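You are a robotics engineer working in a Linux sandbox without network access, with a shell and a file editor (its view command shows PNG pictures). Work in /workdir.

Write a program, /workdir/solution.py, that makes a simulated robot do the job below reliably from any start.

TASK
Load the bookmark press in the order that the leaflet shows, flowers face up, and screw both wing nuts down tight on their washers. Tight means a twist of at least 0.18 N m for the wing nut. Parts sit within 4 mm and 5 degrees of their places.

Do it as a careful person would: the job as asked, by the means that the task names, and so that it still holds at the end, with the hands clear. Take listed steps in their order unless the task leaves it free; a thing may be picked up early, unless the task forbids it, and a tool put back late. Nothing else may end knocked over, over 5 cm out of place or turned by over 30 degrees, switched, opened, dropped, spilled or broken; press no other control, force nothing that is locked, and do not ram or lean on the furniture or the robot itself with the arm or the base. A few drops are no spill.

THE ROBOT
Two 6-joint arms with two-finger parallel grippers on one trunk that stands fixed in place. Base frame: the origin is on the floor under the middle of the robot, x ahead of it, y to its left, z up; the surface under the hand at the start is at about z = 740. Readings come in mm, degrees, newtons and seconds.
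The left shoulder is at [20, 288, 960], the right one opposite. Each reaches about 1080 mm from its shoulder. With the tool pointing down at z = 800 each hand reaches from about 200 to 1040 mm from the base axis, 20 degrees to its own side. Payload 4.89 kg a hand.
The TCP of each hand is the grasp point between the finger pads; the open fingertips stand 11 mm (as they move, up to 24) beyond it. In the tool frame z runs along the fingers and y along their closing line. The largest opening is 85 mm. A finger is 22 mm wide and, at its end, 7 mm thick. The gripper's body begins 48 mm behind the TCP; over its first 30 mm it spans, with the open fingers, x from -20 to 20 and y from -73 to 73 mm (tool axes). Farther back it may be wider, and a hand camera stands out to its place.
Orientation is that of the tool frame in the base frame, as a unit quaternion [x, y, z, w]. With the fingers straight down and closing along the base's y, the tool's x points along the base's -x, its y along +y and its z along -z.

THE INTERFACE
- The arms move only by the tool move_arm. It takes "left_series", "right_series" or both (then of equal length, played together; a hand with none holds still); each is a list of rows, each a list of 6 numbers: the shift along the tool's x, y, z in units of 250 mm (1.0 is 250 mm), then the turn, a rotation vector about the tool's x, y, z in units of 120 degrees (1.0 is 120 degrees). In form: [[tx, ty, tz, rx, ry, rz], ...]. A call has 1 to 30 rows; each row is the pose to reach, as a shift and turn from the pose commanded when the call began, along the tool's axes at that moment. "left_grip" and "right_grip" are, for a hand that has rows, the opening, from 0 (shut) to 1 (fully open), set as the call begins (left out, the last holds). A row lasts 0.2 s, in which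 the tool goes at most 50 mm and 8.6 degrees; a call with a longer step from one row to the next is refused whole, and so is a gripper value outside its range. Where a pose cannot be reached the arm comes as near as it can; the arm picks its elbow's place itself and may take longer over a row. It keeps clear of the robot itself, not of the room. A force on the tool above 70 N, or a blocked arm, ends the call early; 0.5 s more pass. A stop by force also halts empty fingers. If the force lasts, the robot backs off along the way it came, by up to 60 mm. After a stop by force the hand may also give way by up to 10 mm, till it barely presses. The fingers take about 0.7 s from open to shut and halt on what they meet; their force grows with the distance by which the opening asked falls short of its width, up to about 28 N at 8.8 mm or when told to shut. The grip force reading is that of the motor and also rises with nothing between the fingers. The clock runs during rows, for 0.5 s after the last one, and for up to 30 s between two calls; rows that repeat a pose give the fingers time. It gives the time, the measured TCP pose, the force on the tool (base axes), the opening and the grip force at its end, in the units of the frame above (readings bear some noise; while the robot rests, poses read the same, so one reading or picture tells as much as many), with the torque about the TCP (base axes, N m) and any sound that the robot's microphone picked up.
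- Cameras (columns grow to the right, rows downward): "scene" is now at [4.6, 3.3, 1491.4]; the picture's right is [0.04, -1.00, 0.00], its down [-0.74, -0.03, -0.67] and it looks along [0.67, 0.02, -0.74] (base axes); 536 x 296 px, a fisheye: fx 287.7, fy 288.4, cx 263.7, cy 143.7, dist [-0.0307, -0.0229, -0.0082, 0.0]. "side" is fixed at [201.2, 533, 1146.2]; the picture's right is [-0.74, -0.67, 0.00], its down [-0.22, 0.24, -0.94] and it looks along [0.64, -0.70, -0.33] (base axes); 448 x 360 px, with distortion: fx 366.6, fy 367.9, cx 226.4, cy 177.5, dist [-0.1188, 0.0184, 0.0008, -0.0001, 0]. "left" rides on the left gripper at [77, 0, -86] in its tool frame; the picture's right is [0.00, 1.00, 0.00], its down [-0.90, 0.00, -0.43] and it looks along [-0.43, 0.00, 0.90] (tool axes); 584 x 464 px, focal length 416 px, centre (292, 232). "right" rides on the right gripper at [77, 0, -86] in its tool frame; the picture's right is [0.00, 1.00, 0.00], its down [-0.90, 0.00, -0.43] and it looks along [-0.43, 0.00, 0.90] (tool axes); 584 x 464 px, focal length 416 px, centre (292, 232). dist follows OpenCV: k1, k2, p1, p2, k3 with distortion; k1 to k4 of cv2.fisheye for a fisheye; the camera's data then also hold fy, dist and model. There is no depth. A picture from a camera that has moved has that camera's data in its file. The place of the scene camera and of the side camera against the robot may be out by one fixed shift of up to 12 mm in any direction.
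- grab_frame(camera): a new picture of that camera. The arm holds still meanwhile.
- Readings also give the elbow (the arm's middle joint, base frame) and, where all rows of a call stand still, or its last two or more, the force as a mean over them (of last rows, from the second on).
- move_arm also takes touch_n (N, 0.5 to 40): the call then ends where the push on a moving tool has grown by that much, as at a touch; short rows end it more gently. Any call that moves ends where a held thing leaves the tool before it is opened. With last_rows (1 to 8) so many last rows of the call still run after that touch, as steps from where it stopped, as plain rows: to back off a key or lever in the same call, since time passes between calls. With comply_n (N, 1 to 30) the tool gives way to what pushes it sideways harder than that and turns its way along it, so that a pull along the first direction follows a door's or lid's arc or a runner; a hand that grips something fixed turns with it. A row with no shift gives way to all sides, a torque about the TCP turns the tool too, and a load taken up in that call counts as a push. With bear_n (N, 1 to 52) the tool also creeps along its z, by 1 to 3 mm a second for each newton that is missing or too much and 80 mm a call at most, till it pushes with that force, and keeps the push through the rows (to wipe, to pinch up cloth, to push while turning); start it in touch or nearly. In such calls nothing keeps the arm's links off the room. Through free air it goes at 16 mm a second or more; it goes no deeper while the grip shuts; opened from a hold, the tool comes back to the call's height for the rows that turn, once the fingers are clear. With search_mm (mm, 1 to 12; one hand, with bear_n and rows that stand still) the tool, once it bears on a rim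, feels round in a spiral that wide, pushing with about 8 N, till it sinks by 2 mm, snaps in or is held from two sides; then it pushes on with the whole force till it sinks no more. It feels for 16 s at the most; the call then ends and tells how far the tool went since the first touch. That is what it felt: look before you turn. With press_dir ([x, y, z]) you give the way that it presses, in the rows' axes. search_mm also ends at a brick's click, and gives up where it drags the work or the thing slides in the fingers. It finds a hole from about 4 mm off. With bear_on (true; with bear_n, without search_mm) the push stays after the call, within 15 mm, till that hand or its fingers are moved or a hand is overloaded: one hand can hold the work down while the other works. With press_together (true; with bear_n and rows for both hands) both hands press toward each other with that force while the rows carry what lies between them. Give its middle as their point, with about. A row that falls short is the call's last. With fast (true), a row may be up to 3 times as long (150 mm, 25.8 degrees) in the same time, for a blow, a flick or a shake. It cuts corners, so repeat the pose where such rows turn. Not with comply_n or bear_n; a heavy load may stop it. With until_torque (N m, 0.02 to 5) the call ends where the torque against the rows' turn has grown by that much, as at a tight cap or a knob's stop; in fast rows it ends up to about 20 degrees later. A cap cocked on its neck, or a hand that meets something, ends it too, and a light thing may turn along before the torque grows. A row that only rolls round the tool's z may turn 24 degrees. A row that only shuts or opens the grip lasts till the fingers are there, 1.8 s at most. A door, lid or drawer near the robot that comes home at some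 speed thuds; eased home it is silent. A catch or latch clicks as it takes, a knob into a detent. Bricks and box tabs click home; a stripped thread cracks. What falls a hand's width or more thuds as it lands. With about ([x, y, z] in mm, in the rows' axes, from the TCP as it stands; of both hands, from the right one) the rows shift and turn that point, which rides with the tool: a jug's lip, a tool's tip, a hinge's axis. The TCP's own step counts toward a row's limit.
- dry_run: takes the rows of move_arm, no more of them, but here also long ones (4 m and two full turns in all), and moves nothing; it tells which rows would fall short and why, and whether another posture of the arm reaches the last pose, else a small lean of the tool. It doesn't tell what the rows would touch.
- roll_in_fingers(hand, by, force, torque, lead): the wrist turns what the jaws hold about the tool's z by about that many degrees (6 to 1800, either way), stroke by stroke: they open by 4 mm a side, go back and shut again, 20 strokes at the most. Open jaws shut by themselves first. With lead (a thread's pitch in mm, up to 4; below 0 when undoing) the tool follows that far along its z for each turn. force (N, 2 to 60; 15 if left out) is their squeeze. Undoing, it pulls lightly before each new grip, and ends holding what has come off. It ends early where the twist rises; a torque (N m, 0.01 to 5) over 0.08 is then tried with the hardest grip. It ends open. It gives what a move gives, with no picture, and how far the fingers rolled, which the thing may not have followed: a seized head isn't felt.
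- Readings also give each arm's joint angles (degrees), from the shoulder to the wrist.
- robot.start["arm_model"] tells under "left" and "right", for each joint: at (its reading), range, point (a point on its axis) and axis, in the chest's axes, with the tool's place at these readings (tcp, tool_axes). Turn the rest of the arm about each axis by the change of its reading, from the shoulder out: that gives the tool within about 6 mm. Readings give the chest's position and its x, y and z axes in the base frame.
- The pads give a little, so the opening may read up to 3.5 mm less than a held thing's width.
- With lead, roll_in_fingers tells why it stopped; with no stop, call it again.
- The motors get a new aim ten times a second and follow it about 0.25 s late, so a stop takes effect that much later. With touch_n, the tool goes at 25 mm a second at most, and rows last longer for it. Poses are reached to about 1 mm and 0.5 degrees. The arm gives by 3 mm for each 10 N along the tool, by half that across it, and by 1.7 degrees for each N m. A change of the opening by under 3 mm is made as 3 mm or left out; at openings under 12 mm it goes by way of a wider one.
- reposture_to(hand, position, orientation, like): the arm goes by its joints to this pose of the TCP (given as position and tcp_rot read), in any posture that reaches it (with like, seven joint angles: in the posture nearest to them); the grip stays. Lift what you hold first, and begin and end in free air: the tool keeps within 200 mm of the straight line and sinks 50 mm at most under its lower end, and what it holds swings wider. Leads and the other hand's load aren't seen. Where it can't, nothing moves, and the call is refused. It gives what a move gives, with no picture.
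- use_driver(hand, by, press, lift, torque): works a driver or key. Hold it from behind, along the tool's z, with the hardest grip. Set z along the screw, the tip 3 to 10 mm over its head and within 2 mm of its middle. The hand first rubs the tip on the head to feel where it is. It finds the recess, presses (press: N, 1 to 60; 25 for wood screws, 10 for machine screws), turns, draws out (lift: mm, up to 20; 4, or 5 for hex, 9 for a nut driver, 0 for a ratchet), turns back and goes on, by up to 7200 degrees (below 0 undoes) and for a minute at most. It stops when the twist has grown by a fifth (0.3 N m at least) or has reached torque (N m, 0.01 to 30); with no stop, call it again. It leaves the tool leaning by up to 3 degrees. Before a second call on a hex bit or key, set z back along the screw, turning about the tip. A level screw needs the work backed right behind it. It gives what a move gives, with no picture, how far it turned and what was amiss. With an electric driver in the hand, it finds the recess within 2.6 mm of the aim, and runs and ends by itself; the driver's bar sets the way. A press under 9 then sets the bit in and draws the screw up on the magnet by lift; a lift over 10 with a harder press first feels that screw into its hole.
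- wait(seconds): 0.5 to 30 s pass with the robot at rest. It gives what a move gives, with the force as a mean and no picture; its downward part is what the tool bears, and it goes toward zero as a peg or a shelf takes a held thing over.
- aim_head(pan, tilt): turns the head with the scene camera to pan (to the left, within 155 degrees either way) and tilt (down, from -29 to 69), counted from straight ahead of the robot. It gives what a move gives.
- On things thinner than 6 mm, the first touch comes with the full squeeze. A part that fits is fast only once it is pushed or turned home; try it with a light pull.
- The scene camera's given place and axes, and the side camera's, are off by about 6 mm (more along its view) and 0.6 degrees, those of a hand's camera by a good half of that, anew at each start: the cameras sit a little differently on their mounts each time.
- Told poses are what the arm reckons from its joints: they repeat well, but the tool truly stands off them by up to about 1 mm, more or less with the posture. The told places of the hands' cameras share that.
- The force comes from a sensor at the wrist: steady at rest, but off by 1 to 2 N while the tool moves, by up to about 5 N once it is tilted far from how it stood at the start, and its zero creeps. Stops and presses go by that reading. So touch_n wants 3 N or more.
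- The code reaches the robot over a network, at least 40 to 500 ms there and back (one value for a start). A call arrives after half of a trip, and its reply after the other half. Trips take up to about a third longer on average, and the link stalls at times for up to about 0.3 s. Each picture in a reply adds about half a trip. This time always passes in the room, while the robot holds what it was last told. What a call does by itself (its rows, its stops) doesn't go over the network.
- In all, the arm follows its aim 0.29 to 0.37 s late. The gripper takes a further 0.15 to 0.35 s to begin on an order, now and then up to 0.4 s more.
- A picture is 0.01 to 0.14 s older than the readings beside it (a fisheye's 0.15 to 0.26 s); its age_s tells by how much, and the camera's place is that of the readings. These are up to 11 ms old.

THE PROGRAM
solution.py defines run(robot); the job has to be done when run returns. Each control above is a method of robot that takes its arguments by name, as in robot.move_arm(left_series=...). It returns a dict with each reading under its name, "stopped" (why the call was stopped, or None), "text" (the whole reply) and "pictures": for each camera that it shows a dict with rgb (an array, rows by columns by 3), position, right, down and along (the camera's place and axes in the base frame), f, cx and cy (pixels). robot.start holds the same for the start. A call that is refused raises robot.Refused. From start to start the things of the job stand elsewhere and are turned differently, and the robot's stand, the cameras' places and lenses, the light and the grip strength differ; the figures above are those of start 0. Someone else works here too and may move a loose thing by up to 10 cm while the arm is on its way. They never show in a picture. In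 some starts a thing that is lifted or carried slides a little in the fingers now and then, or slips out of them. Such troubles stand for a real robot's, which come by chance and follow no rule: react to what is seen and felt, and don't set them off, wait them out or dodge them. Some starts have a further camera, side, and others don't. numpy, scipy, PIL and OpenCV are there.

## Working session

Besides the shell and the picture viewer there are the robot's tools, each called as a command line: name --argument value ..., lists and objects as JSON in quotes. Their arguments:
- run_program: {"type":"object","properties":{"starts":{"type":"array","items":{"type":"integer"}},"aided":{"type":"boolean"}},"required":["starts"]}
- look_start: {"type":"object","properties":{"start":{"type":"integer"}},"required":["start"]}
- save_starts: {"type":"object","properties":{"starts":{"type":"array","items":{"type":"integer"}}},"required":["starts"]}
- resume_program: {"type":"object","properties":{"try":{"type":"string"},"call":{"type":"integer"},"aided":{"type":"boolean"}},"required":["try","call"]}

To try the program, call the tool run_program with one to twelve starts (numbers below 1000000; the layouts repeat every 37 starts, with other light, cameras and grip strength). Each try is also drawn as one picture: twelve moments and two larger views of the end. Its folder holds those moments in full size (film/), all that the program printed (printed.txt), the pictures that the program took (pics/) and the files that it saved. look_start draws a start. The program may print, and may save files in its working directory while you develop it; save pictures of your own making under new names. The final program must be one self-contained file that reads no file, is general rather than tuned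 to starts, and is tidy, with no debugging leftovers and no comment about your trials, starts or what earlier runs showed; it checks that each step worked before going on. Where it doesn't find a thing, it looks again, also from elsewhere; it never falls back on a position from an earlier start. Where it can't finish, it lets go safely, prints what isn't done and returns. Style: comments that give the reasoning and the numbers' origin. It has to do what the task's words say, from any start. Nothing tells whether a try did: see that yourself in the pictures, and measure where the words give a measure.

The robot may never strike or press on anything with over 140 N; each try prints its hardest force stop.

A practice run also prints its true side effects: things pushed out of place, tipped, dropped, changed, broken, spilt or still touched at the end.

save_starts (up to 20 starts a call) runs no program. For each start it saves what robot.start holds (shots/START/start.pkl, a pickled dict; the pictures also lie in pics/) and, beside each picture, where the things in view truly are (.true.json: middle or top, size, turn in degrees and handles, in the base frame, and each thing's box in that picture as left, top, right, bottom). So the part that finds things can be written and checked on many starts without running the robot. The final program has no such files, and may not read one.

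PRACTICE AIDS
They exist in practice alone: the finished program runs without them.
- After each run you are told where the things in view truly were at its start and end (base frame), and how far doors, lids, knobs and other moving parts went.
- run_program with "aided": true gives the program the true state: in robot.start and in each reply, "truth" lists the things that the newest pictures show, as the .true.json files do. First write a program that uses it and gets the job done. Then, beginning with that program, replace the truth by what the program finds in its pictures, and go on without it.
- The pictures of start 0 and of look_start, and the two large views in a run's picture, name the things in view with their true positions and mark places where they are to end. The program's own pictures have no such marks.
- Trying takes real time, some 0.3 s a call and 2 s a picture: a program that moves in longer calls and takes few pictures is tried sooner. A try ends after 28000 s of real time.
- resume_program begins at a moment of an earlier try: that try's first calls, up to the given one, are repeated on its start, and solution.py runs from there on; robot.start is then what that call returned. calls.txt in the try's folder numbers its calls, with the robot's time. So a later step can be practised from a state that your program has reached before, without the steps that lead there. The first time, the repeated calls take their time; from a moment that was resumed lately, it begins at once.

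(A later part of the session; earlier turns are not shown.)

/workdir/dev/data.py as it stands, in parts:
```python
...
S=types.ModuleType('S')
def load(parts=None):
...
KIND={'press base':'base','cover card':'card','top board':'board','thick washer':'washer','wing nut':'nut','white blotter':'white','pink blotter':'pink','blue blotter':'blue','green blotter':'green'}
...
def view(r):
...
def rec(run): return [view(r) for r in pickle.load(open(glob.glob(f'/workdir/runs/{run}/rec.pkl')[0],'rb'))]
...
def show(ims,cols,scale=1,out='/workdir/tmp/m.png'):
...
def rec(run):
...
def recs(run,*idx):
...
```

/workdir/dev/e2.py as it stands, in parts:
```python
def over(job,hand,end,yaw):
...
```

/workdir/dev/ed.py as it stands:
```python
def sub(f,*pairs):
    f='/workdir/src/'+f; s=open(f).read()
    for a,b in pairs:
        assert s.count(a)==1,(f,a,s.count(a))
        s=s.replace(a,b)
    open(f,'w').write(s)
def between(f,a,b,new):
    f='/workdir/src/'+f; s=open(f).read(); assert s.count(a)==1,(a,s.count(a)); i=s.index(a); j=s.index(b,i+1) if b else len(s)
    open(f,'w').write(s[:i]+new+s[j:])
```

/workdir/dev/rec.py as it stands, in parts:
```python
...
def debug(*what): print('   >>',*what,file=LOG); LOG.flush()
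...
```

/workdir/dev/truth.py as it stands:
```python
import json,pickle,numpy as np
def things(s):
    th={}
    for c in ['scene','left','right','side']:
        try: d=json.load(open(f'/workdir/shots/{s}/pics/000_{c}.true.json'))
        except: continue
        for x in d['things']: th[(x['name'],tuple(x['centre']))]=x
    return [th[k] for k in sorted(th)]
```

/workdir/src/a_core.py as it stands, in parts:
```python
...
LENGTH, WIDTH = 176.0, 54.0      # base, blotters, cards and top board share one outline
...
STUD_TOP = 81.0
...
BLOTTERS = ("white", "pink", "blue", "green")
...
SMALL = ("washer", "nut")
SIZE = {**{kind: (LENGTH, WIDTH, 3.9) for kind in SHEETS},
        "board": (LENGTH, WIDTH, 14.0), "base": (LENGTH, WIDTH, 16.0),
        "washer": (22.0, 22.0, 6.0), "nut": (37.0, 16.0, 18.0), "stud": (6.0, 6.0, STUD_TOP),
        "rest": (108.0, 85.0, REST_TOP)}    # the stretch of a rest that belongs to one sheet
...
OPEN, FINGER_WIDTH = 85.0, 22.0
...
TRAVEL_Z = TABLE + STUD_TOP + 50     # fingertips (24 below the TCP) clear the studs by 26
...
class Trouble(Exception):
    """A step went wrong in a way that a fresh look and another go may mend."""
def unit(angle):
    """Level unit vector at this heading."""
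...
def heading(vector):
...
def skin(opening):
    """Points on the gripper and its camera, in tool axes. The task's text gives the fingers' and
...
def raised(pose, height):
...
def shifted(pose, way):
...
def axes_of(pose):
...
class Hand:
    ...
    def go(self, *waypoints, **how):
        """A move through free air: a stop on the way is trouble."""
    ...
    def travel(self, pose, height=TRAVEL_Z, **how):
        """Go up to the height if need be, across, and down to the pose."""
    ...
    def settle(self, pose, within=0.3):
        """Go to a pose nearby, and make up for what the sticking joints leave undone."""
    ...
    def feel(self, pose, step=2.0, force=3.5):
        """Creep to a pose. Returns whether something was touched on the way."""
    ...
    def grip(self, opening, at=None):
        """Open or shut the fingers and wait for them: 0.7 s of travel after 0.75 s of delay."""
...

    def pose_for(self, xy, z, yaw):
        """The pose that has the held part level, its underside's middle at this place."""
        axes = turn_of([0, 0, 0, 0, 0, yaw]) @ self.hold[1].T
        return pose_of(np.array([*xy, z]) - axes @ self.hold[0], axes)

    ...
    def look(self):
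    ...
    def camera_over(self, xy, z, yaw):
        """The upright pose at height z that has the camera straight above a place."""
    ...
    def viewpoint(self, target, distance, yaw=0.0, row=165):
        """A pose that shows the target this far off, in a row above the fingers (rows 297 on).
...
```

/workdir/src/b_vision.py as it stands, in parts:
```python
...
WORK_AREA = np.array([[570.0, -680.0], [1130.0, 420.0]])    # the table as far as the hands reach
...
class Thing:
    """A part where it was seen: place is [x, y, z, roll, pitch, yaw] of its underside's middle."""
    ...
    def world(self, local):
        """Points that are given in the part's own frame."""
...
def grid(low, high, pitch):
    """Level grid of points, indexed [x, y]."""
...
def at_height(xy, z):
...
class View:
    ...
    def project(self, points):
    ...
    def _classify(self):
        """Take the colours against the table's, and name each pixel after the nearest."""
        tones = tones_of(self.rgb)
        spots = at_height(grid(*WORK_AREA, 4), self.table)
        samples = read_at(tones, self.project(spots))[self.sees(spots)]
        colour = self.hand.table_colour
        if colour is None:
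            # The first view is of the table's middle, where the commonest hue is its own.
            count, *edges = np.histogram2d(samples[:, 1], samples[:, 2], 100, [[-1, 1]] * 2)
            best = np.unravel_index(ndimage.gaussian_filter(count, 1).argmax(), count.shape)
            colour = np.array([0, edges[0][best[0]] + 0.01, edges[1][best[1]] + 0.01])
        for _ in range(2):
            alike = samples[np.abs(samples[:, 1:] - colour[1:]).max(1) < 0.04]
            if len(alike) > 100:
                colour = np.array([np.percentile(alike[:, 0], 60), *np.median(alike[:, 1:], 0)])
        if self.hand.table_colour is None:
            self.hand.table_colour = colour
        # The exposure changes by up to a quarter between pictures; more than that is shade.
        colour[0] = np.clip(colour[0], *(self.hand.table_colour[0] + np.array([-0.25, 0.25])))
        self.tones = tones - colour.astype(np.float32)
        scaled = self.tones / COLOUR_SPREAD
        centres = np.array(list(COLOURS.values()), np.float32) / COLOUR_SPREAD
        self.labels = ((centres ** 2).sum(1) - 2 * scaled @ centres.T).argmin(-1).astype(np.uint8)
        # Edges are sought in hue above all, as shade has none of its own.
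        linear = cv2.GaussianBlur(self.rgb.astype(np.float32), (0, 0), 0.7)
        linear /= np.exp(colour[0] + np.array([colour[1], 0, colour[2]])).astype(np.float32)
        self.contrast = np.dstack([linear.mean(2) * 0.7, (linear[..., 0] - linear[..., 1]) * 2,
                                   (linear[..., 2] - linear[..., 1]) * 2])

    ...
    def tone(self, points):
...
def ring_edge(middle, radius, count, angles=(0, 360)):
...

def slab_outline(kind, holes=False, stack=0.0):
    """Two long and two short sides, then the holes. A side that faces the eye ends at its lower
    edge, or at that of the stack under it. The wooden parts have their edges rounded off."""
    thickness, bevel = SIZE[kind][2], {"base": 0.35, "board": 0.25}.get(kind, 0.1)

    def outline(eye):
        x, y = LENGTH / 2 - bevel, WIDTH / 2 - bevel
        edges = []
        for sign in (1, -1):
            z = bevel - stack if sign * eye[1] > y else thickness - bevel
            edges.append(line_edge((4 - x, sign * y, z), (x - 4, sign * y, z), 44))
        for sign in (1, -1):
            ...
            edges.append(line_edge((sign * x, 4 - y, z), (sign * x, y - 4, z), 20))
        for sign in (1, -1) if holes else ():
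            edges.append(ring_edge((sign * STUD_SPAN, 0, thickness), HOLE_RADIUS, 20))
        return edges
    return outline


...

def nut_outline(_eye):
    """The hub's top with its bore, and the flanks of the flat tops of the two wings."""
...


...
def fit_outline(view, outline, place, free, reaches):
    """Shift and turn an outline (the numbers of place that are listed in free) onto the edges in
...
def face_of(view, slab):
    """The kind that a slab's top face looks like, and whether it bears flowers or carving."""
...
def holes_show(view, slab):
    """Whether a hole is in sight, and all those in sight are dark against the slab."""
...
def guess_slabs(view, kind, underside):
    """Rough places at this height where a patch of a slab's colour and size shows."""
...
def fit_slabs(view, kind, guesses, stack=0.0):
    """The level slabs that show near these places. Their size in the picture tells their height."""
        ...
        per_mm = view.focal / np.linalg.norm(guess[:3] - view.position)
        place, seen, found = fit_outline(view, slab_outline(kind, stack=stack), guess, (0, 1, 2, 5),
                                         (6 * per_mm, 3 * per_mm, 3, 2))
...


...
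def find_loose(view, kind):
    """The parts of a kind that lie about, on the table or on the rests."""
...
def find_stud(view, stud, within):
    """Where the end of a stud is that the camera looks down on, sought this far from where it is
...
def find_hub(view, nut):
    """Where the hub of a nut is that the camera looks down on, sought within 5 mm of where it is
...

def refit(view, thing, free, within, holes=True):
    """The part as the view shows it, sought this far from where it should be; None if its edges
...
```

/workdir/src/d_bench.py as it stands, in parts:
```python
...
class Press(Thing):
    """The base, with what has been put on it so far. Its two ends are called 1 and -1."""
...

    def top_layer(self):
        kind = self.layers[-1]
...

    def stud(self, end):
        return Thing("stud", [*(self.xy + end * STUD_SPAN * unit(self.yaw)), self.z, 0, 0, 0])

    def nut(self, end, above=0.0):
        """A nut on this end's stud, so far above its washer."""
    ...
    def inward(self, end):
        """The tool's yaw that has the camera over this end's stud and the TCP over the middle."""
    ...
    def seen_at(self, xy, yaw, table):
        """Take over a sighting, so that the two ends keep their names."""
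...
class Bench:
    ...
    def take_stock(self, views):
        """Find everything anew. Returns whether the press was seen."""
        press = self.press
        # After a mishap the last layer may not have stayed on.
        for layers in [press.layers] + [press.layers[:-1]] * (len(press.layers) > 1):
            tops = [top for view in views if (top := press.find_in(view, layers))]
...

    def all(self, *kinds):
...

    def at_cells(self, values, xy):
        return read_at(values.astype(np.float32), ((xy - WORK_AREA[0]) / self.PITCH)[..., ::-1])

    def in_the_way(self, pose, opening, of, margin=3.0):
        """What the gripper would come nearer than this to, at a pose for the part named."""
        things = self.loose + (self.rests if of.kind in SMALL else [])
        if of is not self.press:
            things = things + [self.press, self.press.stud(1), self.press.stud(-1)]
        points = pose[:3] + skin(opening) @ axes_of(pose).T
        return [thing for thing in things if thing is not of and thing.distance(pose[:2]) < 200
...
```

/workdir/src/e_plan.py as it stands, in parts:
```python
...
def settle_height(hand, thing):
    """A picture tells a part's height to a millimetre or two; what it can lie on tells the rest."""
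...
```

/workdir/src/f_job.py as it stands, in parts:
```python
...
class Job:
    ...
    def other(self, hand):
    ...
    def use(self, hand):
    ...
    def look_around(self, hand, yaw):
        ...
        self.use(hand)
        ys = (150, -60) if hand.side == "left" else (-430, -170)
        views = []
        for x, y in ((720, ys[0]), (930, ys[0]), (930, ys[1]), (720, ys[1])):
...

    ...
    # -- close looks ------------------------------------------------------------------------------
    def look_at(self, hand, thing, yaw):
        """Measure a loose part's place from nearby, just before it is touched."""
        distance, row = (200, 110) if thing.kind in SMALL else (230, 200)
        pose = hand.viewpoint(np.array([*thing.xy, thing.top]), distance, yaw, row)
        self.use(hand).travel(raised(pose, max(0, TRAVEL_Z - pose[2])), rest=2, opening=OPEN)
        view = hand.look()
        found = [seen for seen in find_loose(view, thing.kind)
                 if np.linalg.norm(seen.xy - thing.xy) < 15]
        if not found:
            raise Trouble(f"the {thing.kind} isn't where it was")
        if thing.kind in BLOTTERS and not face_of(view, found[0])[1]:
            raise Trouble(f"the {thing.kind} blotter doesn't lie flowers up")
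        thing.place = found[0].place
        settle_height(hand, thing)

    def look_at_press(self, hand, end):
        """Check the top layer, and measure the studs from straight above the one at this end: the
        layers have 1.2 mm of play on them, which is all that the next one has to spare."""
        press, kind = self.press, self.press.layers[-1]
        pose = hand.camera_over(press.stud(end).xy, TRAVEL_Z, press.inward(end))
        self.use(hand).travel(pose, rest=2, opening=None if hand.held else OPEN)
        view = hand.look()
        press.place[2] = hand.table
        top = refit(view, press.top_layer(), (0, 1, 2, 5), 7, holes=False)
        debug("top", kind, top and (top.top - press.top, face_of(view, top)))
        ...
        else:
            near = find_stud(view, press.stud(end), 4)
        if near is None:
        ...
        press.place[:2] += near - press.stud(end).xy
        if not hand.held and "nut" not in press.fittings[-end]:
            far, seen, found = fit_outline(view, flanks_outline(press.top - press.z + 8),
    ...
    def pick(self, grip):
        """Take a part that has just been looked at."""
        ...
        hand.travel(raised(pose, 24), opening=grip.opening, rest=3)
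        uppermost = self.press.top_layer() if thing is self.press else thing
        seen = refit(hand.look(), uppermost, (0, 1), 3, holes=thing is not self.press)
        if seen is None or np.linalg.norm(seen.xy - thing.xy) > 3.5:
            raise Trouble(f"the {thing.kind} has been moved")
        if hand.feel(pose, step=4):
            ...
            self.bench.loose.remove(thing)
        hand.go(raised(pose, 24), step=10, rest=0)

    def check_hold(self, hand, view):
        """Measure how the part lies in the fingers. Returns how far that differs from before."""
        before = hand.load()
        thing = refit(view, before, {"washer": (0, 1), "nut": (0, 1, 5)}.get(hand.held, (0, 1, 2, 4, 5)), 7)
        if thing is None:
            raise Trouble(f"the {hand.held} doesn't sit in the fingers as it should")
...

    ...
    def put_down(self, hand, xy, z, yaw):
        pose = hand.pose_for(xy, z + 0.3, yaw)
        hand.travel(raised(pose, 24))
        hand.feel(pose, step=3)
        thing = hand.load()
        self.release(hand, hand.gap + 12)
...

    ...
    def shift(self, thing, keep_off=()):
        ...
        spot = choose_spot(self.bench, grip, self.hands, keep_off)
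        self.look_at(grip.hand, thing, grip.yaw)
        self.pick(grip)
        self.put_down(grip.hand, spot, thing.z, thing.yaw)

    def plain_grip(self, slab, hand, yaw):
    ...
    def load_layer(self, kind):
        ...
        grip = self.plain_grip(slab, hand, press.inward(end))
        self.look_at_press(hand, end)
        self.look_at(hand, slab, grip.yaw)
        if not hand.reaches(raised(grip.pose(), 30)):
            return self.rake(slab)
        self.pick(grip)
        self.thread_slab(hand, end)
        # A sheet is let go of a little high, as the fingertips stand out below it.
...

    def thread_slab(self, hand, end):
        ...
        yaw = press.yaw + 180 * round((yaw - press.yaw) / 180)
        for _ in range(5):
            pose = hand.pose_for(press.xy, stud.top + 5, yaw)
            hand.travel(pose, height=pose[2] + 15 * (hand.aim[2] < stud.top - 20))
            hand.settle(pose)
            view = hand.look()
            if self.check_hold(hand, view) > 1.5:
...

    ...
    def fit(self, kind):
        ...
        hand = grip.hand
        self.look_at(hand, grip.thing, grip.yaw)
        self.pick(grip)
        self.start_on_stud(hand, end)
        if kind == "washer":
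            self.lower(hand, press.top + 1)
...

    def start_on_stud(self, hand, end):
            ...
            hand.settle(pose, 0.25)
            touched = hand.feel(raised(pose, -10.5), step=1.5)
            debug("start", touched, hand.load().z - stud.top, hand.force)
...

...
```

View /workdir/tmp/m.png

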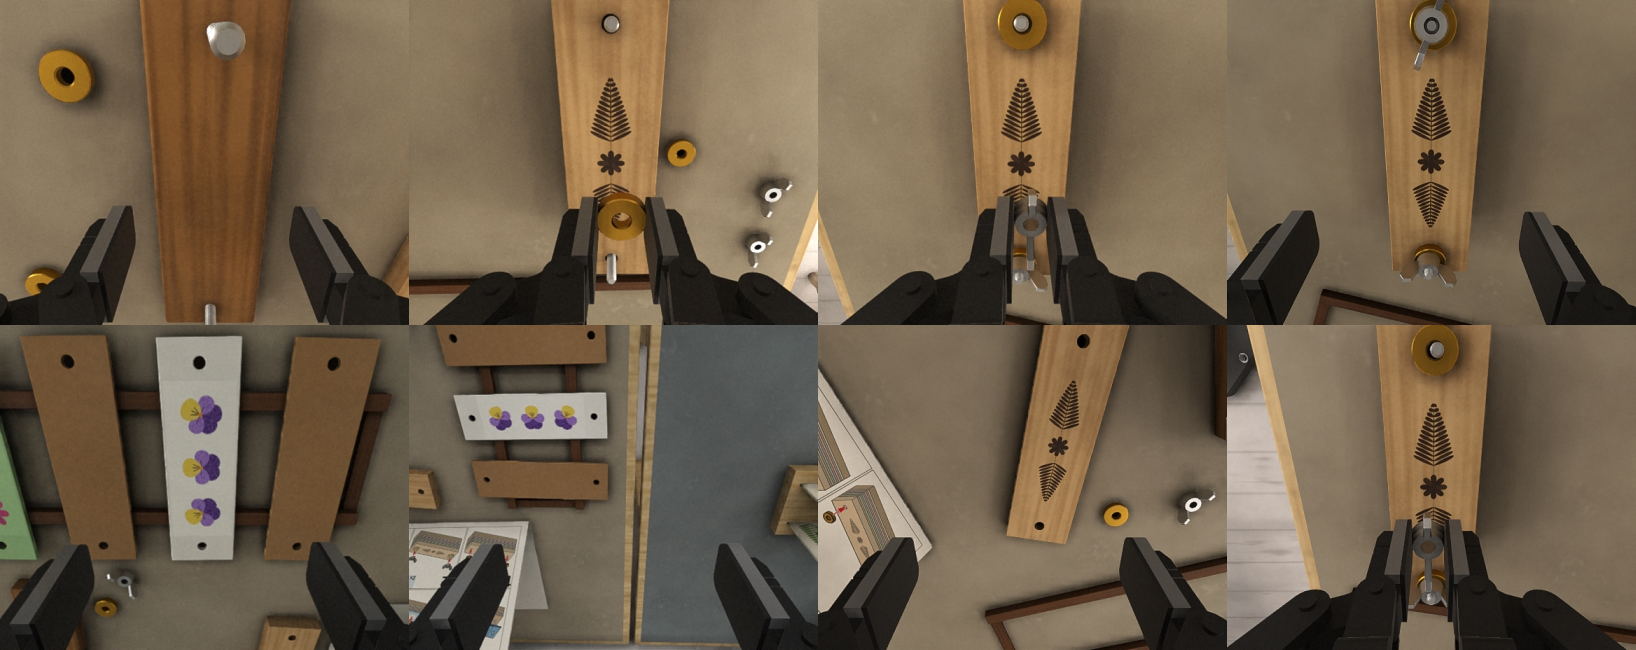

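```bash
cd /workdir/dev; python - <<'E'
from data import *
from truth import things
import collections
for n in ('press base','top board','white blotter'):
    print(n,[int(t['yaw']) for s in range(37) for t in things(s) if t['name']==n])
fo=S.fit_outline
def f2(view,outline,place,free,reaches):
    r=fo(view,outline,place,free,reaches); print('  fit',np.array(place),r); return r
S.fit_outline=f2
for v,k in zip(recs('019_start7',29)+recs('019_start35',29)+recs('019_start11',70),('white','white','board')):
    print(v.name,k, v.hand.table_colour); g=S.guess_slabs(v,k,v.table+(9 if k=='white' else 0)); sl=S.fit_slabs(v,k,g); print([(s.place,S.holes_show(v,s)) for s in sl])
    for t in v.truth:
        if KIND.get(t['name'])==k:
            th=S.Thing(k,[*t['centre'][:2],749 if k=='white' else 740,0,0,t['yaw']]); print(th.place,S.face_of(v,th), np.median(v.tone(th.world(S.at_height(S.grid((-80,18),(80,24),2),3.9))).reshape(-1,3),0))
E
```

```text
press base [-63, -83, -86, -95, -89, -74, 88, -93, -84, -70, -92, -92, -83, -66, -44, -90, -88, -93, -88, -3, -101, -86, -81, -109, -92, -93, -99, 101, -89, -103, -97, -3, -83, -86, 8, -100, -120]
top board [-91, -92, -81, -84, -89, -91, -85, -92, -87, -91, -96, -105, -94, -81, -89, -96, -94, -91, 80, -91, -95, -86, -101, -91, -97, -94, -81, -93, -87, -93, 94, -90, -89, -90, -111, -94, -90]
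white blotter [-92, -88, -93, -90, -82, -89, -88, -87, -91, -89, -88, -87, -87, -89, -86, -90, -99, -96, -89, -94, -88, -88, -89, -90, -89, -89, -87, -94, -89, -91, -89, -90, -89, -89, -87, -89, -89]
look_at white [ 4.49 -0.04 -0.04]
[]
[853.  16. 749.   0.   0. -87.] ('table', np.True_) [ 0.65  0.05 -0.04]
look_around white [ 4.61 -0.04 -0.01]
  fit [891.71  79.71 749.3    0.     0.   -90.  ] (array([902.35,  79.11, 737.36,   0.  ,   0.  , -89.24]), array([1.  , 1.  , 0.65, 1.  ]), array([0.89, 0.5 , 0.08, 1.  ]))
  fit [891.71  55.71 749.3    0.     0.   -90.  ] (array([902.34,  54.14, 737.82,   0.  ,   0.  , -89.14]), array([0.89, 0.89, 0.  , 1.  ]), array([1.  , 0.56, 0.  , 1.  ]))
  fit [891.71 112.71 749.3    0.     0.   -90.  ] (array([897.46, 112.55, 742.64,   0.  ,   0.  , -89.79]), array([1., 1., 1., 1.]), array([0.73, 0.73, 0.35, 1.  ]))
  fit [615.71 268.71 749.3    0.     0.   -90.  ] (array([614.77, 263.85, 764.58,   0.  ,   0.  , -89.21]), array([1.  , 0.  , 1.  , 0.95]), array([0.07, 0.  , 0.25, 0.95]))
  fit [891.71  -4.29 749.3    0.     0.   -90.  ] (array([893.5 ,  -7.85, 749.07,   0.  ,   0.  , -88.94]), array([0.5 , 0.59, 0.1 , 1.  ]), array([1.  , 0.62, 0.  , 0.4 ]))
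  fit [828.71  16.71 749.3    0.     0.     2.  ] (array([818.72,  23.52, 764.21,   0.  ,   0.  ,   0.25]), array([1.  , 0.64, 1.  , 1.  ]), array([0.14, 0.11, 1.  , 0.2 ]))
  fit [954.71  16.71 749.3    0.     0.    -2.  ] (array([954.57,  16.6 , 747.31,   0.  ,   0.  ,  -1.7 ]), array([1. , 0.5, 1. , 1. ]), array([0.27, 0.14, 0.75, 0.45]))
  fit [891.71 151.71 749.3    0.     0.   -90.  ] (array([900.63, 152.2 , 738.21,   0.  ,   0.  , -89.22]), array([1., 1., 1., 1.]), array([0.59, 0.45, 0.3 , 0.1 ]))
[(array([902.34,  54.14, 737.82,   0.  ,   0.  , -89.14]), True)]
[893.  55. 749.   0.   0. -89.] ('white', np.True_) [ 0.71  0.06 -0.03]
look_at board [ 4.63  0.13 -0.2 ]
  fit [ 869.42 -103.12  739.8     0.      0.     66.  ] (array([ 869.56, -104.58,  738.89,    0.  ,    0.  ,   64.54]), array([1.  , 0.95, 1.  , 0.  ]), array([1.  , 0.98, 1.  , 0.  ]))
  fit [899.42 -40.12 739.8    0.     0.    66.  ] (array([901.62, -37.08, 738.8 ,   0.  ,   0.  ,  64.59]), array([1., 1., 1., 1.]), array([0.61, 0.64, 0.2 , 0.1 ]))
[(array([ 869.56, -104.58,  738.89,    0.  ,    0.  ,   64.54]), True)]
[ 870. -105.  740.    0.    0. -115.] ('board', np.True_) [ 0.03  0.14 -0.22]
```

```bash
cd /workdir; grep -n -B32 -A6 "left the tool" runs/019_start18/log.txt | cut -c1-230; cd dev;  python - <<'E'
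from data import *
R=pickle.load(open('/workdir/runs/019_start18/rec.pkl','rb')); print([(i,r['name'],r['n']) for i,r in enumerate(R)][20:34])
a=recs('019_start18',24,27,31,35)
show([v.rgb for v in a],2,1)
E
```

```text
108-#52 study_leaflet<_run_module_as_main grab_frame {'camera': 'right'}
109-   >> view 20
110-#53 travel<park<study_leaflet move_arm {'right_series': '14 rows to [131.2, -425.4, -213.9, -0.0, 53.9, 0.1]'}
111-   t=122.7 p=[ 539.9 -489.5 1020.3    0.1   -0.1    0.1] F=[0.0, 0.3, 0.0] T=[-0.04, 0.03, -0.02] gap=85.1 
112-   >> STEP 53 put on layer 1 (white)
113-#54 travel<look_at_press<load_layer move_arm {'left_series': '15 rows to [-127.0, -293.2, 149.3, -0.0, 0.1, 88.0]', 'left_grip': 1.0}
114-   t=126.5 p=[667.2 -63.6 871.3 -88.1  -0.2  -0. ] F=[0.9, 0.4, 1.2] T=[-0.06, 0.13, 0.0] gap=85.1 
115-#55 look_at_press<load_layer grab_frame {'camera': 'left'}
116-   >> view 21
117-   >> refit base 1.5 [-0.34  1.74  1.35  0.    0.   -0.02] [1. 1. 1. 0.] [1.  1.  0.9]
118-   >> top base (1.3544460245634582, ('base', False))
119-   >> stud [ 0.  -1.2] [ 0.05 -1.14] [1.  0.8] 1.23
120-   >> far [ 0.21 -0.08  0.    0.    0.    0.  ] [1. 1. 1.] [0.88 1.   0.65]
121-#56 travel<look_at<load_layer move_arm {'left_series': '11 rows to [209.2, 187.7, -10.3, -0.0, -0.0, 1.0]', 'left_grip': 1.0}
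122-   t=129.9 p=[847.3 152.  881.1 -89.1   0.   -0.3] F=[0.7, 0.0, 0.1] T=[-0.01, 0.1, 0.0] gap=85.1 
123-#57 look_at<load_layer grab_frame {'camera': 'left'}
124-   >> view 22
125-#58 travel<pick<load_layer move_arm {'left_series': '8 rows to [-5.1, -0.4, 89.7, -0.0, 0.1, -0.0]', 'left_grip': 0.78}
126-   t=132.7 p=[846.8 146.9 791.8 -89.1   0.   -0.3] F=[0.9, 0.1, 0.7] T=[-0.01, 0.14, 0.0] gap=66.2 
127-#59 pick<load_layer grab_frame {'camera': 'left'}
128-   >> view 23
129-   >> refit white 1.5 [-0.19 -0.07  0.    0.    0.    0.  ] [0.98 0.98 1.   0.   1.   1.  ] [1.   1.   1.   1.   0.85]
130-#60 feel<pick<load_layer move_arm {'left_series': '9 rows to [0.0, 0.1, 24.1, -0.0, 0.1, -0.0]', 'touch_n': 3.5}
131-   t=135.6 p=[846.9 146.9 767.4 -89.1  -0.    0.2] F=[1.0, 0.5, 1.2] T=[-0.07, 0.15, 0.0] gap=66.2 
132-#61 settle<pick<load_layer move_arm {'left_series': '4 rows to [0.0, 0.1, -0.0, 0.0, -0.0, -0.0]'}
133-   t=137.2 p=[847.  146.9 767.6 -89.1  -0.    0.2] F=[0.8, 0.3, 1.2] T=[-0.05, 0.12, 0.0] gap=66.2 
134-#62 grip<pick<load_layer move_arm {'left_series': '6 rows to [0.0, 0.0, 0.0, 0.0, 0.0, 0.0]', 'left_grip': 0.0}
135-   t=139.8 p=[846.9 146.9 767.6 -89.1  -0.    0.2] F=[0.4, 0.7, 1.2] T=[-0.1, 0.07, 0.0] gap=54.0 
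136-   >> pick left white [847.11 146.93 749.     0.     0.   -89.03] miss [-0.21 -0.03  0.1  -0.08 -0.    0.16] gap 54.0
137-#63 pick<load_layer move_arm {'left_series': '4 rows to [0.0, 0.1, -24.0, 0.0, -0.1, -0.0]'}
138-   t=141.4 p=[847.4 146.9 791.3 -89.1  -0.    0.2] F=[0.5, 0.2, 0.2] T=[-0.02, 0.08, -0.02] gap=54.0 
139-#64 travel<thread_slab<load_layer move_arm {'left_series': '14 rows to [-204.2, -186.2, -53.3, 0.0, 0.1, -1.1]'}
140:   t=144.3 p=[678.2 -45.7 860.1 -87.9   0.2   0. ] F=[0.7, -0.1, 0.4] T=[0.03, 0.1, -0.01] gap=10.7 NOTE ['stopped in row 10 (left hand): the held thing left the tool; the commanded pose is now the measured one']
141-   >> STEP 64 look over the table
142-#65 grip<let_go<survey move_arm {'left_series': '6 rows to [0.0, 0.0, 0.0, 0.0, 0.0, 0.0]', 'left_grip': 0.0}
143-   t=146.4 p=[678.4 -45.3 860.  -87.9   0.2   0.1] F=[0.2, 0.3, 0.7] T=[-0.03, 0.02, -0.01] gap=0.0 
144-#66 grip<let_go<survey move_arm {'left_series': '6 rows to [0.0, 0.0, 0.0, 0.0, 0.0, 0.0]', 'left_grip': 0.16}
145-   t=148.8 p=[678.4 -45.3 860.  -87.9   0.2   0.1] F=[0.1, 0.2, 0.6] T=[-0.03, 0.02, -0.01] gap=14.1 
146-#67 let_go<survey move_arm {'left_series': '3 rows to [0.0, 0.0, -10.9, 0.0, 0.0, 0.0]'}
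[(20, 'study_leaflet', 52), (21, 'look_at_press', 55), (22, 'look_at', 57), (23, 'pick', 59), (24, 'look_around', 69), (25, 'look_around', 71), (26, 'look_around', 73), (27, 'look_around', 75), (28, 'look_around', 78), (29, 'look_around', 80), (30, 'look_around', 82), (31, 'look_around', 84), (32, 'look_around', 87), (33, 'look_around', 89)]
```

View /workdir/tmp/m.png

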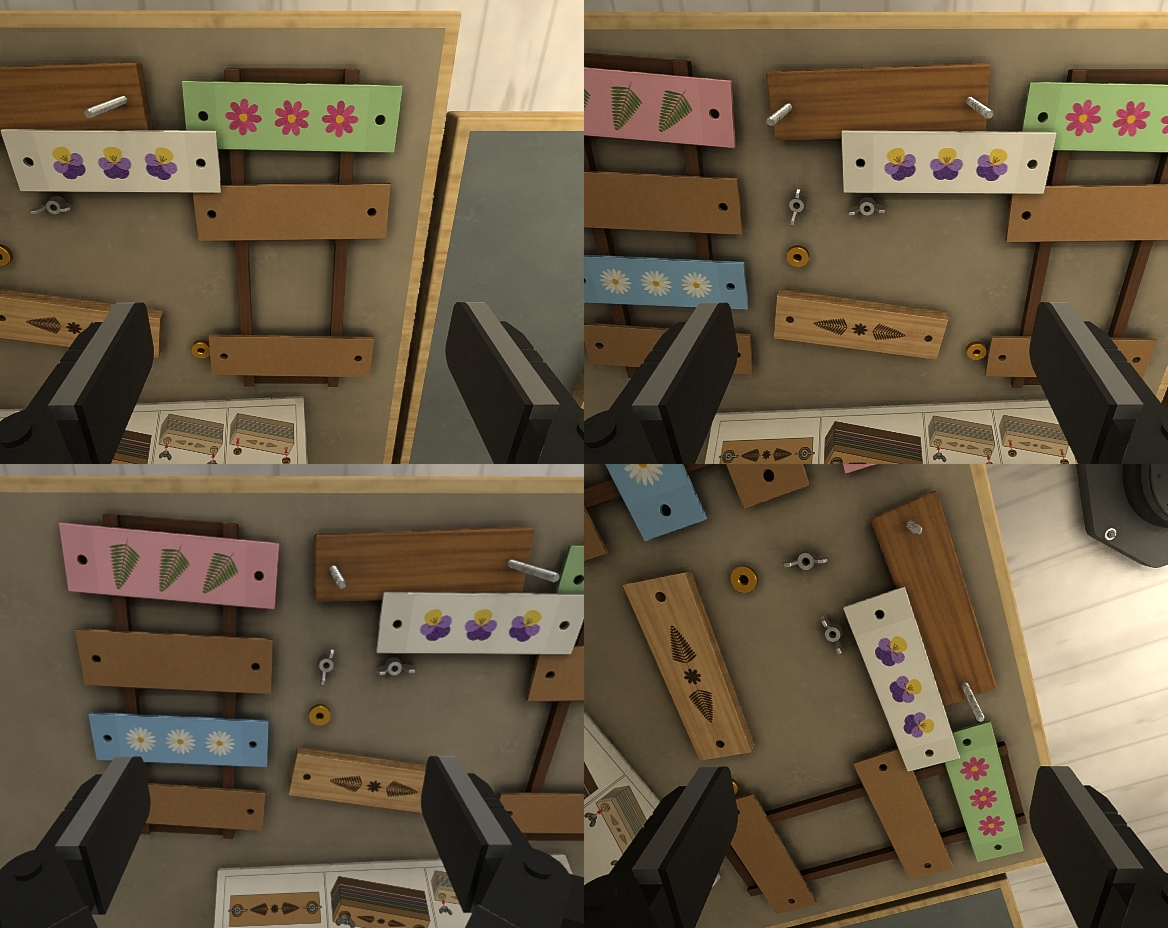

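```bash
cd /workdir/dev; python - <<'E'
from data import *
ims=[]
for run in ('019_start1','019_start4','019_start11','016_start0'):
    R=pickle.load(open(f'/workdir/runs/{run}/rec.pkl','rb'))
    idx=[i for i,r in enumerate(R) if r['load'] and r['load'][0]=='washer'][:2]
    for v in recs(run,*idx):
        t=S.Thing(*v.rec['load']); c=v.project(t.world([0,0,6])).astype(int); x0,y0=c-45
        im=cv2.resize(v.rgb[y0:y0+90,x0:x0+90],None,fx=4,fy=4,interpolation=cv2.INTER_CUBIC)
        for r,z in ((10.7,6),(4,6),(11,0)):
            for p in (v.project(t.world(S.ring_edge((0,0,z),r,24)[0]))-[x0,y0]+.5)*4: cv2.circle(im,tuple(p.astype(int)),1,(0,0,255) if z else (0,255,0),-1)
        ims.append(im)
show(ims,4)
E
```

```text
(no output)
```

View /workdir/tmp/m.png

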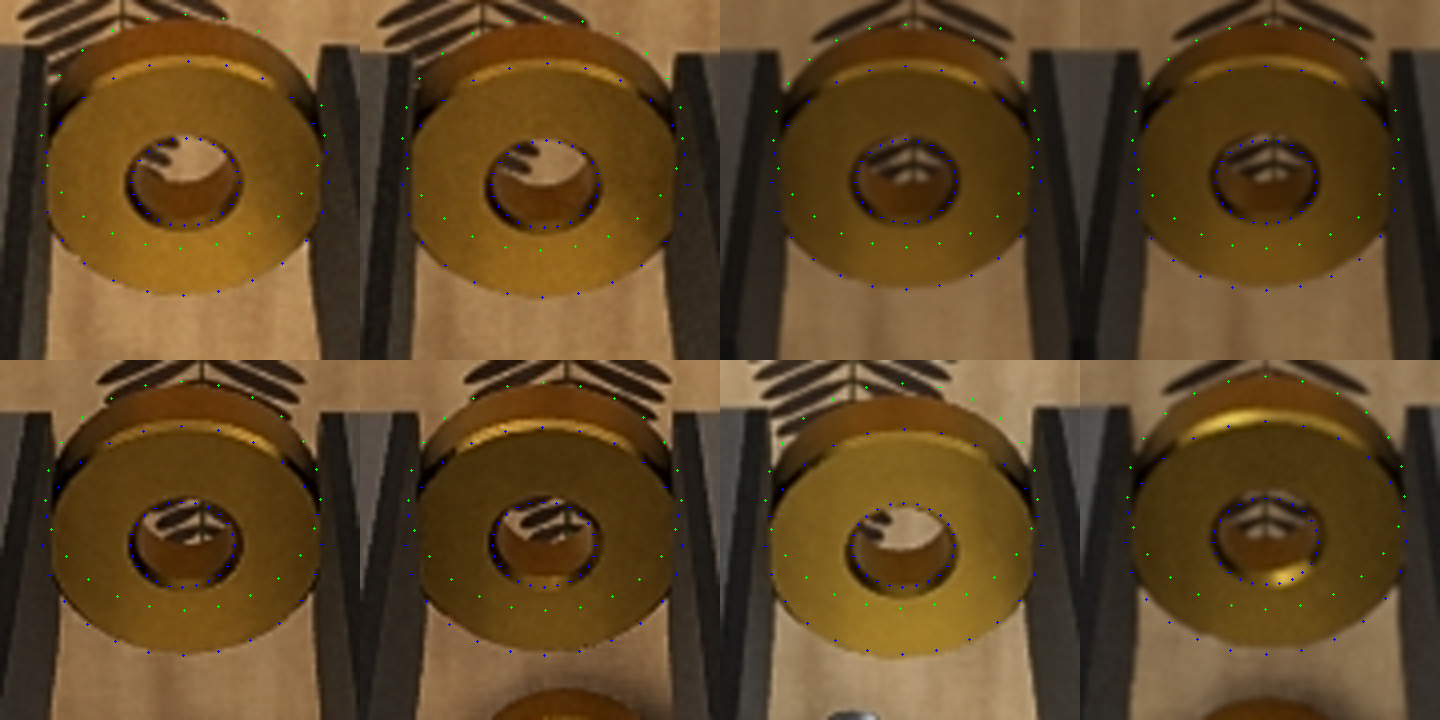

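```bash
cd /workdir; cp -r src tmp/src_019; cat > /tmp/e.py <<'E'
import sys; sys.path.insert(0,'/workdir/dev')
from ed import *
# --- vision
sub('b_vision.py',
('''def slab_outline(kind, holes=False, stack=0.0):
    """Two long and two short sides, then the holes. A side that faces the eye ends at its lower
    edge, or at that of the stack under it. The wooden parts have their edges rounded off."""
''','''def slab_outline(kind, count=6, stack=0.0):
    """The first so many of: two long sides, two short sides, two holes. A side that faces the eye
    ends at its lower edge, or at that of the stack under it. Wood has its edges rounded off."""
'''),
('''        for sign in (1, -1) if holes else ():
''','''        for sign in (1, -1):
'''),
('''        return edges
''','''        return edges[:count]
'''),
('''slab_outline(kind, stack=stack)''','''slab_outline(kind, 4, stack)'''),
('''def nut_outline(_eye):''','''def held_washer_outline(eye):
    """Against a lit background a washer shows its whole silhouette, and its 8 mm bore."""
    radius, top, near = SIZE["washer"][0] / 2 - 0.2, SIZE["washer"][2], heading(eye)
    return [ring_edge((0, 0, top - 0.3), radius, 16, (near + 125, near + 240)),
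            ring_edge((0, 0, 0.4), radius, 16, (near - 55, near + 60)),
            ring_edge((0, 0, top), 4.2, 24)]


def nut_outline(_eye):'''),
('''        spots = at_height(grid(*WORK_AREA, 4), self.table)
''','''        spots = at_height(grid(*WORK_AREA, 4), self.table)
'''))
between('b_vision.py','def refit(view',None,'''def refit(view, thing, free, within, outline=None):
    """The part as the view shows it, sought this far from where it should be; None if its edges
    don't show there. Only the numbers of its place that are listed in free may change."""
    outline = (outline or {"washer": washer_outline, "nut": nut_outline}.get(thing.kind)
               or slab_outline(thing.kind))
    per_mm = view.focal / np.linalg.norm(thing.place[:3] - view.position)
    for reach in (1.5, within):
        place, seen, found = fit_outline(view, outline, thing.place, free,
                                         (reach * per_mm, reach * per_mm / 2.5 + 1, 3, 2))
        found = found[seen > 0.25]
        debug("refit", thing.kind, reach, place - thing.place, seen, found)
        # A slab that has slid along its length still shows two of its edges where they were.
        if len(found) and found.mean() > 0.6 and (found > 0.35).sum() >= min(3, len(found)):
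            return Thing(thing.kind, place)
    return None
''')
sub('f_job.py',
('''        ys = (150, -60) if hand.side == "left" else (-430, -170)
''','''        ys = (-90, 130) if hand.side == "left" else (-170, -430)
'''),
('''refit(view, press.top_layer(), (0, 1, 2, 5), 7, holes=False)''','''press.refit(view, (0, 1, 2, 5), 7)'''),
('''find_stud(view, press.stud(end), 4)''','''find_stud(view, press.stud(end), 6)'''),
('''        uppermost = self.press.top_layer() if thing is self.press else thing
        seen = refit(hand.look(), uppermost, (0, 1), 3, holes=thing is not self.press)
        if seen is None or np.linalg.norm(seen.xy - thing.xy) > 3.5:
''','''        view = hand.look()
        if not (thing.refit(view, (0, 1), 3) if thing is self.press else refit(view, thing, (0, 1), 3)):
'''),
('''        thing = refit(view, before, {"washer": (0, 1), "nut": (0, 1, 5)}.get(hand.held, (0, 1, 2, 4, 5)), 7)
''','''        free = {"washer": (0, 1), "nut": (0, 1, 5)}.get(hand.held, (0, 1, 2, 4, 5))
        thing = refit(view, before, free, 7, held_washer_outline if hand.held == "washer" else None)
'''))
between('d_bench.py','    def top_layer(self):','    def stud(self','''    def refit(self, view, free, within):
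        """The top layer as a view from above shows its long sides; the ends may be hidden."""
        kind = self.layers[-1]
        layer = Thing(kind, [*self.xy, self.top - SIZE[kind][2], 0, 0, self.yaw])
        return refit(view, layer, free, within, slab_outline(kind, 2))

''')
E
python /tmp/e.py; cd dev; cat > t14.py <<'E'
from data import *
S.debug=lambda *a: print('   ',*a)
for run in ('019_start1','019_start4','019_start11','016_start0'):
    R=pickle.load(open(f'/workdir/runs/{run}/rec.pkl','rb'))
    idx=[i for i,r in enumerate(R) if r['load'] and r['load'][0]=='washer']
    for v in recs(run,*idx):
        t=S.Thing(*v.rec['load']); S.refit(v,t,(0,1),7,S.held_washer_outline)
v=recs('016_start0',idx[0])[0]
for d in (-6,-4,-2,2,4,6):
    t=S.Thing(*v.rec['load']); t.place[:2]+=d*S.unit(S.heading(v.tool_axes[:,0])); print(d); S.refit(v,t,(0,1),7,S.held_washer_outline)
for run,ii in (('019_start1',(22,128,139,151,160)),('019_start11',(105,124))):
  for v in recs(run,*ii):
    pl,layers,f=v.rec['press']; p=S.Press(); p.place=pl.copy(); p.place[2]=v.table; p.layers=layers
    top=p.refit(v,(0,1,2,5),7); p.seen_at(top.xy,top.yaw,v.table)
    end=min((1,-1),key=lambda e:np.linalg.norm(p.stud(e).xy-v.position[:2]))
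    print(S.find_hub(v,p.nut(end,4)) if 'nut' in f[end] else S.find_stud(v,p.stud(end),6))
E
python t14.py
```

```text
    refit washer 1.5 [0.18 0.08 0.   0.   0.   0.  ] [0.88 0.94 1.  ] [1.   0.8  0.83]
    refit washer 1.5 [0.22 0.16 0.   0.   0.   0.  ] [0.81 0.88 1.  ] [1.   0.93 0.75]
    refit washer 1.5 [0.17 0.29 0.   0.   0.   0.  ] [0.81 0.88 1.  ] [1.   0.86 0.96]
    refit washer 1.5 [-0.26 -0.16  0.    0.    0.    0.  ] [0.81 0.88 1.  ] [1.   0.86 0.62]
    refit washer 1.5 [-0.03 -0.05  0.    0.    0.    0.  ] [0.88 0.88 1.  ] [1.   0.71 0.92]
    refit washer 1.5 [-0.06 -0.38  0.    0.    0.    0.  ] [0.88 0.88 1.  ] [1.   0.5  0.92]
    refit washer 1.5 [-0.22 -0.43  0.    0.    0.    0.  ] [0.81 0.88 1.  ] [1.   0.57 0.71]
    refit washer 1.5 [-0.35 -0.06  0.    0.    0.    0.  ] [0.88 0.94 1.  ] [1.   0.6  0.75]
    refit washer 1.5 [0.09 0.23 0.   0.   0.   0.  ] [0.81 0.94 1.  ] [1.   0.47 0.46]
    refit washer 1.5 [0.16 0.58 0.   0.   0.   0.  ] [0.88 0.94 1.  ] [1.   0.73 1.  ]
    refit washer 1.5 [0.11 0.5  0.   0.   0.   0.  ] [0.88 1.   1.  ] [1.   0.94 0.75]
-6
    refit washer 1.5 [-0.26  1.59  0.    0.    0.    0.  ] [0.94 0.94 1.  ] [0.13 0.   0.33]
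    refit washer 7 [ 0.2 -5.4  0.   0.   0.   0. ] [0.94 0.94 1.  ] [1.   0.73 1.  ]
-4
    refit washer 1.5 [-0.58 -0.01  0.    0.    0.    0.  ] [0.94 0.94 1.  ] [0.   0.87 0.08]
    refit washer 7 [ 0.18 -3.4   0.    0.    0.    0.  ] [0.88 0.94 1.  ] [1.   0.73 1.  ]
-2
    refit washer 1.5 [ 0.18 -1.41  0.    0.    0.    0.  ] [0.88 0.94 1.  ] [1.   0.73 1.  ]
2
    refit washer 1.5 [ 0.28 -1.84  0.    0.    0.    0.  ] [0.88 0.94 1.  ] [0.   0.4  0.38]
    refit washer 7 [0.15 2.59 0.   0.   0.   0.  ] [0.88 0.94 1.  ] [1.   0.73 1.  ]
4
    refit washer 1.5 [0.2  0.15 0.   0.   0.   0.  ] [0.88 0.94 1.  ] [0.   0.33 0.38]
    refit washer 7 [ 5.73 -1.08  0.    0.    0.    0.  ] [0.62 0.81 0.79] [0.1  0.69 0.16]
6
    refit washer 1.5 [-1.46 -0.24  0.    0.    0.    0.  ] [0.81 0.94 1.  ] [0.15 0.33 0.25]
    refit washer 7 [5.93 0.96 0.   0.   0.   0.  ] [0.62 0.81 0.71] [0.1  0.62 0.24]
    refit base 1.5 [-0.39  1.35  0.47  0.    0.   -0.09] [0.98 0.98] [1. 1.]
    stud [-0.2 -1. ] [-0.  -1.1] [1.   0.65] 1.32
[791.38 -58.51]
    refit board 1.5 [ 0.65  0.2   2.32  0.    0.   -0.01] [0.57 0.59] [1. 1.]
    stud [-0.6  0.2] [-0.34  0.17] [1.  0.8] 1.26
[786.86 -30.59]
    refit board 1.5 [0.23 0.68 2.55 0.   0.   0.31] [0.57 0.59] [1. 1.]
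    stud [-0.6 -0.2] [-0.56 -0.12] [1.   0.85] 1.26
[786.47 -30.39]
    refit board 1.5 [ 0.48  1.63  1.27  0.    0.   -0.02] [0.98 0.98] [1.   0.86]
    hub [ 0. -2.] [-0.32 -2.52  3.68] [0.9] 0.94
[786.77 -31.71]
    refit board 1.5 [1.4  0.08 1.22 0.   0.   0.15] [0.98 0.98] [1.   0.91]
    hub [0.  0.5] [-0.32 -0.04  3.49] [0.93] 0.96
[786.74 -31.68]
    refit board 1.5 [0.72 0.79 2.18 0.   0.   0.04] [0.57 0.59] [1. 1.]
    stud [ 1.2 -0.8] [ 1.33 -0.8 ] [1.  0.6] 1.19
[722.74 -91.37]
    refit board 1.5 [-0.7   0.81  2.1   0.    0.    0.05] [0.59 0.59] [1. 1.]
    stud [ 1.2 -2.4] [ 1.25 -2.58] [1.   0.85] 1.22
[722.84 -91.5 ]
```

```bash
cd /workdir; cat > /tmp/e.py <<'E'
import sys; sys.path.insert(0,'/workdir/dev')
from ed import *
sub('a_core.py',('''    def pose_for(self''','''    def bulk(self):
        """Points on the hand and on the underside of its load, in tool axes."""
        half = np.array(SIZE[self.held][:2]) / 2
        load = at_height(grid(-half, half + 1, min(half) / 3).reshape(-1, 2), 0)
        return np.vstack([skin(round(self.gap)), self.hold[0] + load @ self.hold[1].T])

    def pose_for(self'''))
sub('d_bench.py',('''    def at_cells(self''','''    def relief(self, carried):
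        """For each cell, the height of what stands within 10 mm. What isn't of the kit is taken
        to be as tall as the studs."""
        press = self.press
        things = self.rests + self.loose + [press, press.stud(1), press.stud(-1)] * (carried != "base")
        heights, strange = np.full(self.free.shape, press.z), ~self.free
        for thing in things:
            near = thing.distance(self.cells) < 10
            heights[near] = np.maximum(heights[near], thing.top)
            strange &= ~near
        strange = ndimage.binary_dilation(ndimage.binary_opening(strange, iterations=2), iterations=3)
        return np.where(strange, press.z + STUD_TOP, heights)

    def at_cells(self'''),
('''        things = self.loose + (self.rests if of.kind in SMALL else [])
        if of is not self.press:
            things = things + [self.press, self.press.stud(1), self.press.stud(-1)]
''','''        things = self.loose + (self.rests if of.kind in SMALL else [])
        if of is not self.press:
            things = things + [self.press, self.press.stud(1), self.press.stud(-1)]
'''))
between('f_job.py','    def look_at(self','    def look_at_press','''    def look_at(self, hand, thing, yaw):
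        """Measure a loose part's place from nearby, just before it is touched. Returns whether
        it is still where the plans were made for."""
        distance, row = (200, 110) if thing.kind in SMALL else (230, 200)
        pose = hand.viewpoint(np.array([*thing.xy, thing.top]), distance, yaw, row)
        self.use(hand).travel(raised(pose, max(0, TRAVEL_Z - pose[2])), rest=2, opening=OPEN)
        view = hand.look()
        others = [other for other in self.bench.all(thing.kind) if other is not thing]
        seen = min((seen for seen in find_loose(view, thing.kind)
                    if all(other.distance(seen.xy) > 0 for other in others)),
                   key=lambda seen: np.linalg.norm(seen.xy - thing.xy), default=None)
        if seen is None:
            raise Trouble(f"the {thing.kind} isn't where it was")
        if thing.kind in BLOTTERS and not face_of(view, seen)[1]:
            raise Trouble(f"the {thing.kind} blotter doesn't lie flowers up")
        moved = np.linalg.norm(seen.xy - thing.xy)
        thing.place = seen.place
        settle_height(hand, thing)
        return moved < 8

''')
sub('f_job.py',('''        hand.go(raised(pose, 24), step=10, rest=0)

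    def check_hold''','''
    def carry(self, hand, *poses):
        """Take the load through these poses no higher than it takes to clear things by 6 mm, so
        that it has little way to fall if it slips."""
        relief, bulk = self.bench.relief(hand.held), hand.bulk()
        height, last = -np.inf, hand.aim

        def reach(pose):
            if np.abs(hand.aim - [*pose[:2], height, *pose[3:]]).max() > 1:
                hand.go(raised(pose, height - pose[2]), step=25, rest=0)

        for goal in poses:
            count = max(np.linalg.norm(goal[:2] - last[:2]) / 8, np.abs(goal[3:] - last[3:]).max() / 4)
            for pose in np.linspace(last, goal, int(count) + 2):
                points = bulk @ axes_of(pose).T
                least = (self.bench.at_cells(relief, pose[:2] + points[:, :2]) - points[:, 2]).max() + 6
                if least > height:
                    if np.isfinite(height):
                        reach(last)
                    height = max(least + 3, hand.aim[2])
                    reach(last)
                last = pose
            reach(goal)

    def check_hold'''),
('''        hand.travel(raised(pose, 24))
        hand.feel(pose, step=3)
''','''        self.carry(hand, pose)
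        hand.feel(pose, step=3)
'''),
('''        self.look_at(grip.hand, thing, grip.yaw)
        self.pick(grip)
        self.put_down(grip.hand, spot, thing.z, thing.yaw)
''','''        if self.look_at(grip.hand, thing, grip.yaw):
            self.pick(grip)
            self.put_down(grip.hand, spot, thing.z, thing.yaw)
'''),
('''        self.look_at(hand, slab, grip.yaw)
        if not hand.reaches''','''        if not self.look_at(hand, slab, grip.yaw):
            return
        if not hand.reaches'''),
('''        for _ in range(5):
            pose = hand.pose_for(press.xy, stud.top + 5, yaw)
            hand.travel(pose, height=pose[2] + 15 * (hand.aim[2] < stud.top - 20))
            hand.settle(pose)
''','''        # It comes in end-on along the line of the studs: should it fall on one, it then tips
        # lengthwise and stays face up, where a sidelong fall would roll it over.
        axis = end * unit(press.yaw)
        beside = shifted(hand.aim, max(LENGTH + 15 - (hand.load().xy - press.xy) @ axis, 0) * axis)
        gate = hand.pose_for(press.xy + (LENGTH + 15) * axis, 0, yaw)
        self.carry(hand, beside, gate, hand.pose_for(press.xy, 0, yaw))
        for _ in range(5):
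            pose = hand.pose_for(press.xy, stud.top + 5, yaw)
            hand.travel(pose, height=pose[2])
            hand.settle(pose)
'''),
('''        self.look_at(hand, grip.thing, grip.yaw)
        self.pick(grip)
        self.start_on_stud(hand, end)
''','''        self.look_at_press(hand, end)
        if not self.look_at(hand, grip.thing, grip.yaw):
            return
        self.pick(grip)
        self.start_on_stud(hand, end)
'''))
between('f_job.py','''        press = self.press
        for _ in range(3):
            self.check_hold(hand, self.look_at_press''','''            touched = hand.feel(raised(pose, -10.5)''','''        stud = self.press.stud(end)
        # A nut is set on with the wrist wound back for its first turn.
        yaw = hand.load().yaw + (110 - hand.aim[3] if hand.held == "nut" else 0)
        self.carry(hand, hand.pose_for(stud.xy, 0, yaw))
        for _ in range(3):
            hand.go(raised(hand.aim, stud.top + 6 - hand.load().z), rest=2)
            self.check_hold(hand, hand.look())
            pose = hand.pose_for(stud.xy, stud.top + 3, yaw)
            hand.settle(pose, 0.25)
''')
sub('f_job.py',('''        pose = hand.camera_over(press.stud(end).xy, TRAVEL_Z, press.inward(end))
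        self.use(hand).travel(pose, rest=2, opening=None if hand.held else OPEN)
''','''        pose = hand.camera_over(press.stud(end).xy, TRAVEL_Z, press.inward(end))
        self.use(hand).travel(pose, rest=2, opening=OPEN)
'''),('''        if not hand.held and "nut" not in press.fittings[-end]:''','''        if "nut" not in press.fittings[-end]:'''))
E
python /tmp/e.py; grep -n "def pose_for" -A5 src/a_core.py; grep -n "def load" -A5 src/a_core.py
```

```text
276:    def pose_for(self, xy, z, yaw):
277-        """The pose that has the held part level, its underside's middle at this place."""
278-        axes = turn_of([0, 0, 0, 0, 0, yaw]) @ self.hold[1].T
279-        return pose_of(np.array([*xy, z]) - axes @ self.hold[0], axes)
280-
281-    # -- the camera -----------------------------------------------------------------------------
265:    def load(self):
266-        """The held part where it should be now."""
267-        angles = Rotation.from_matrix(self.axes @ self.hold[1]).as_euler("xyz", degrees=True)
268-        return Thing(self.held, [*(self.position + self.axes @ self.hold[0]), *angles])
269-
270-    def bulk(self):
```

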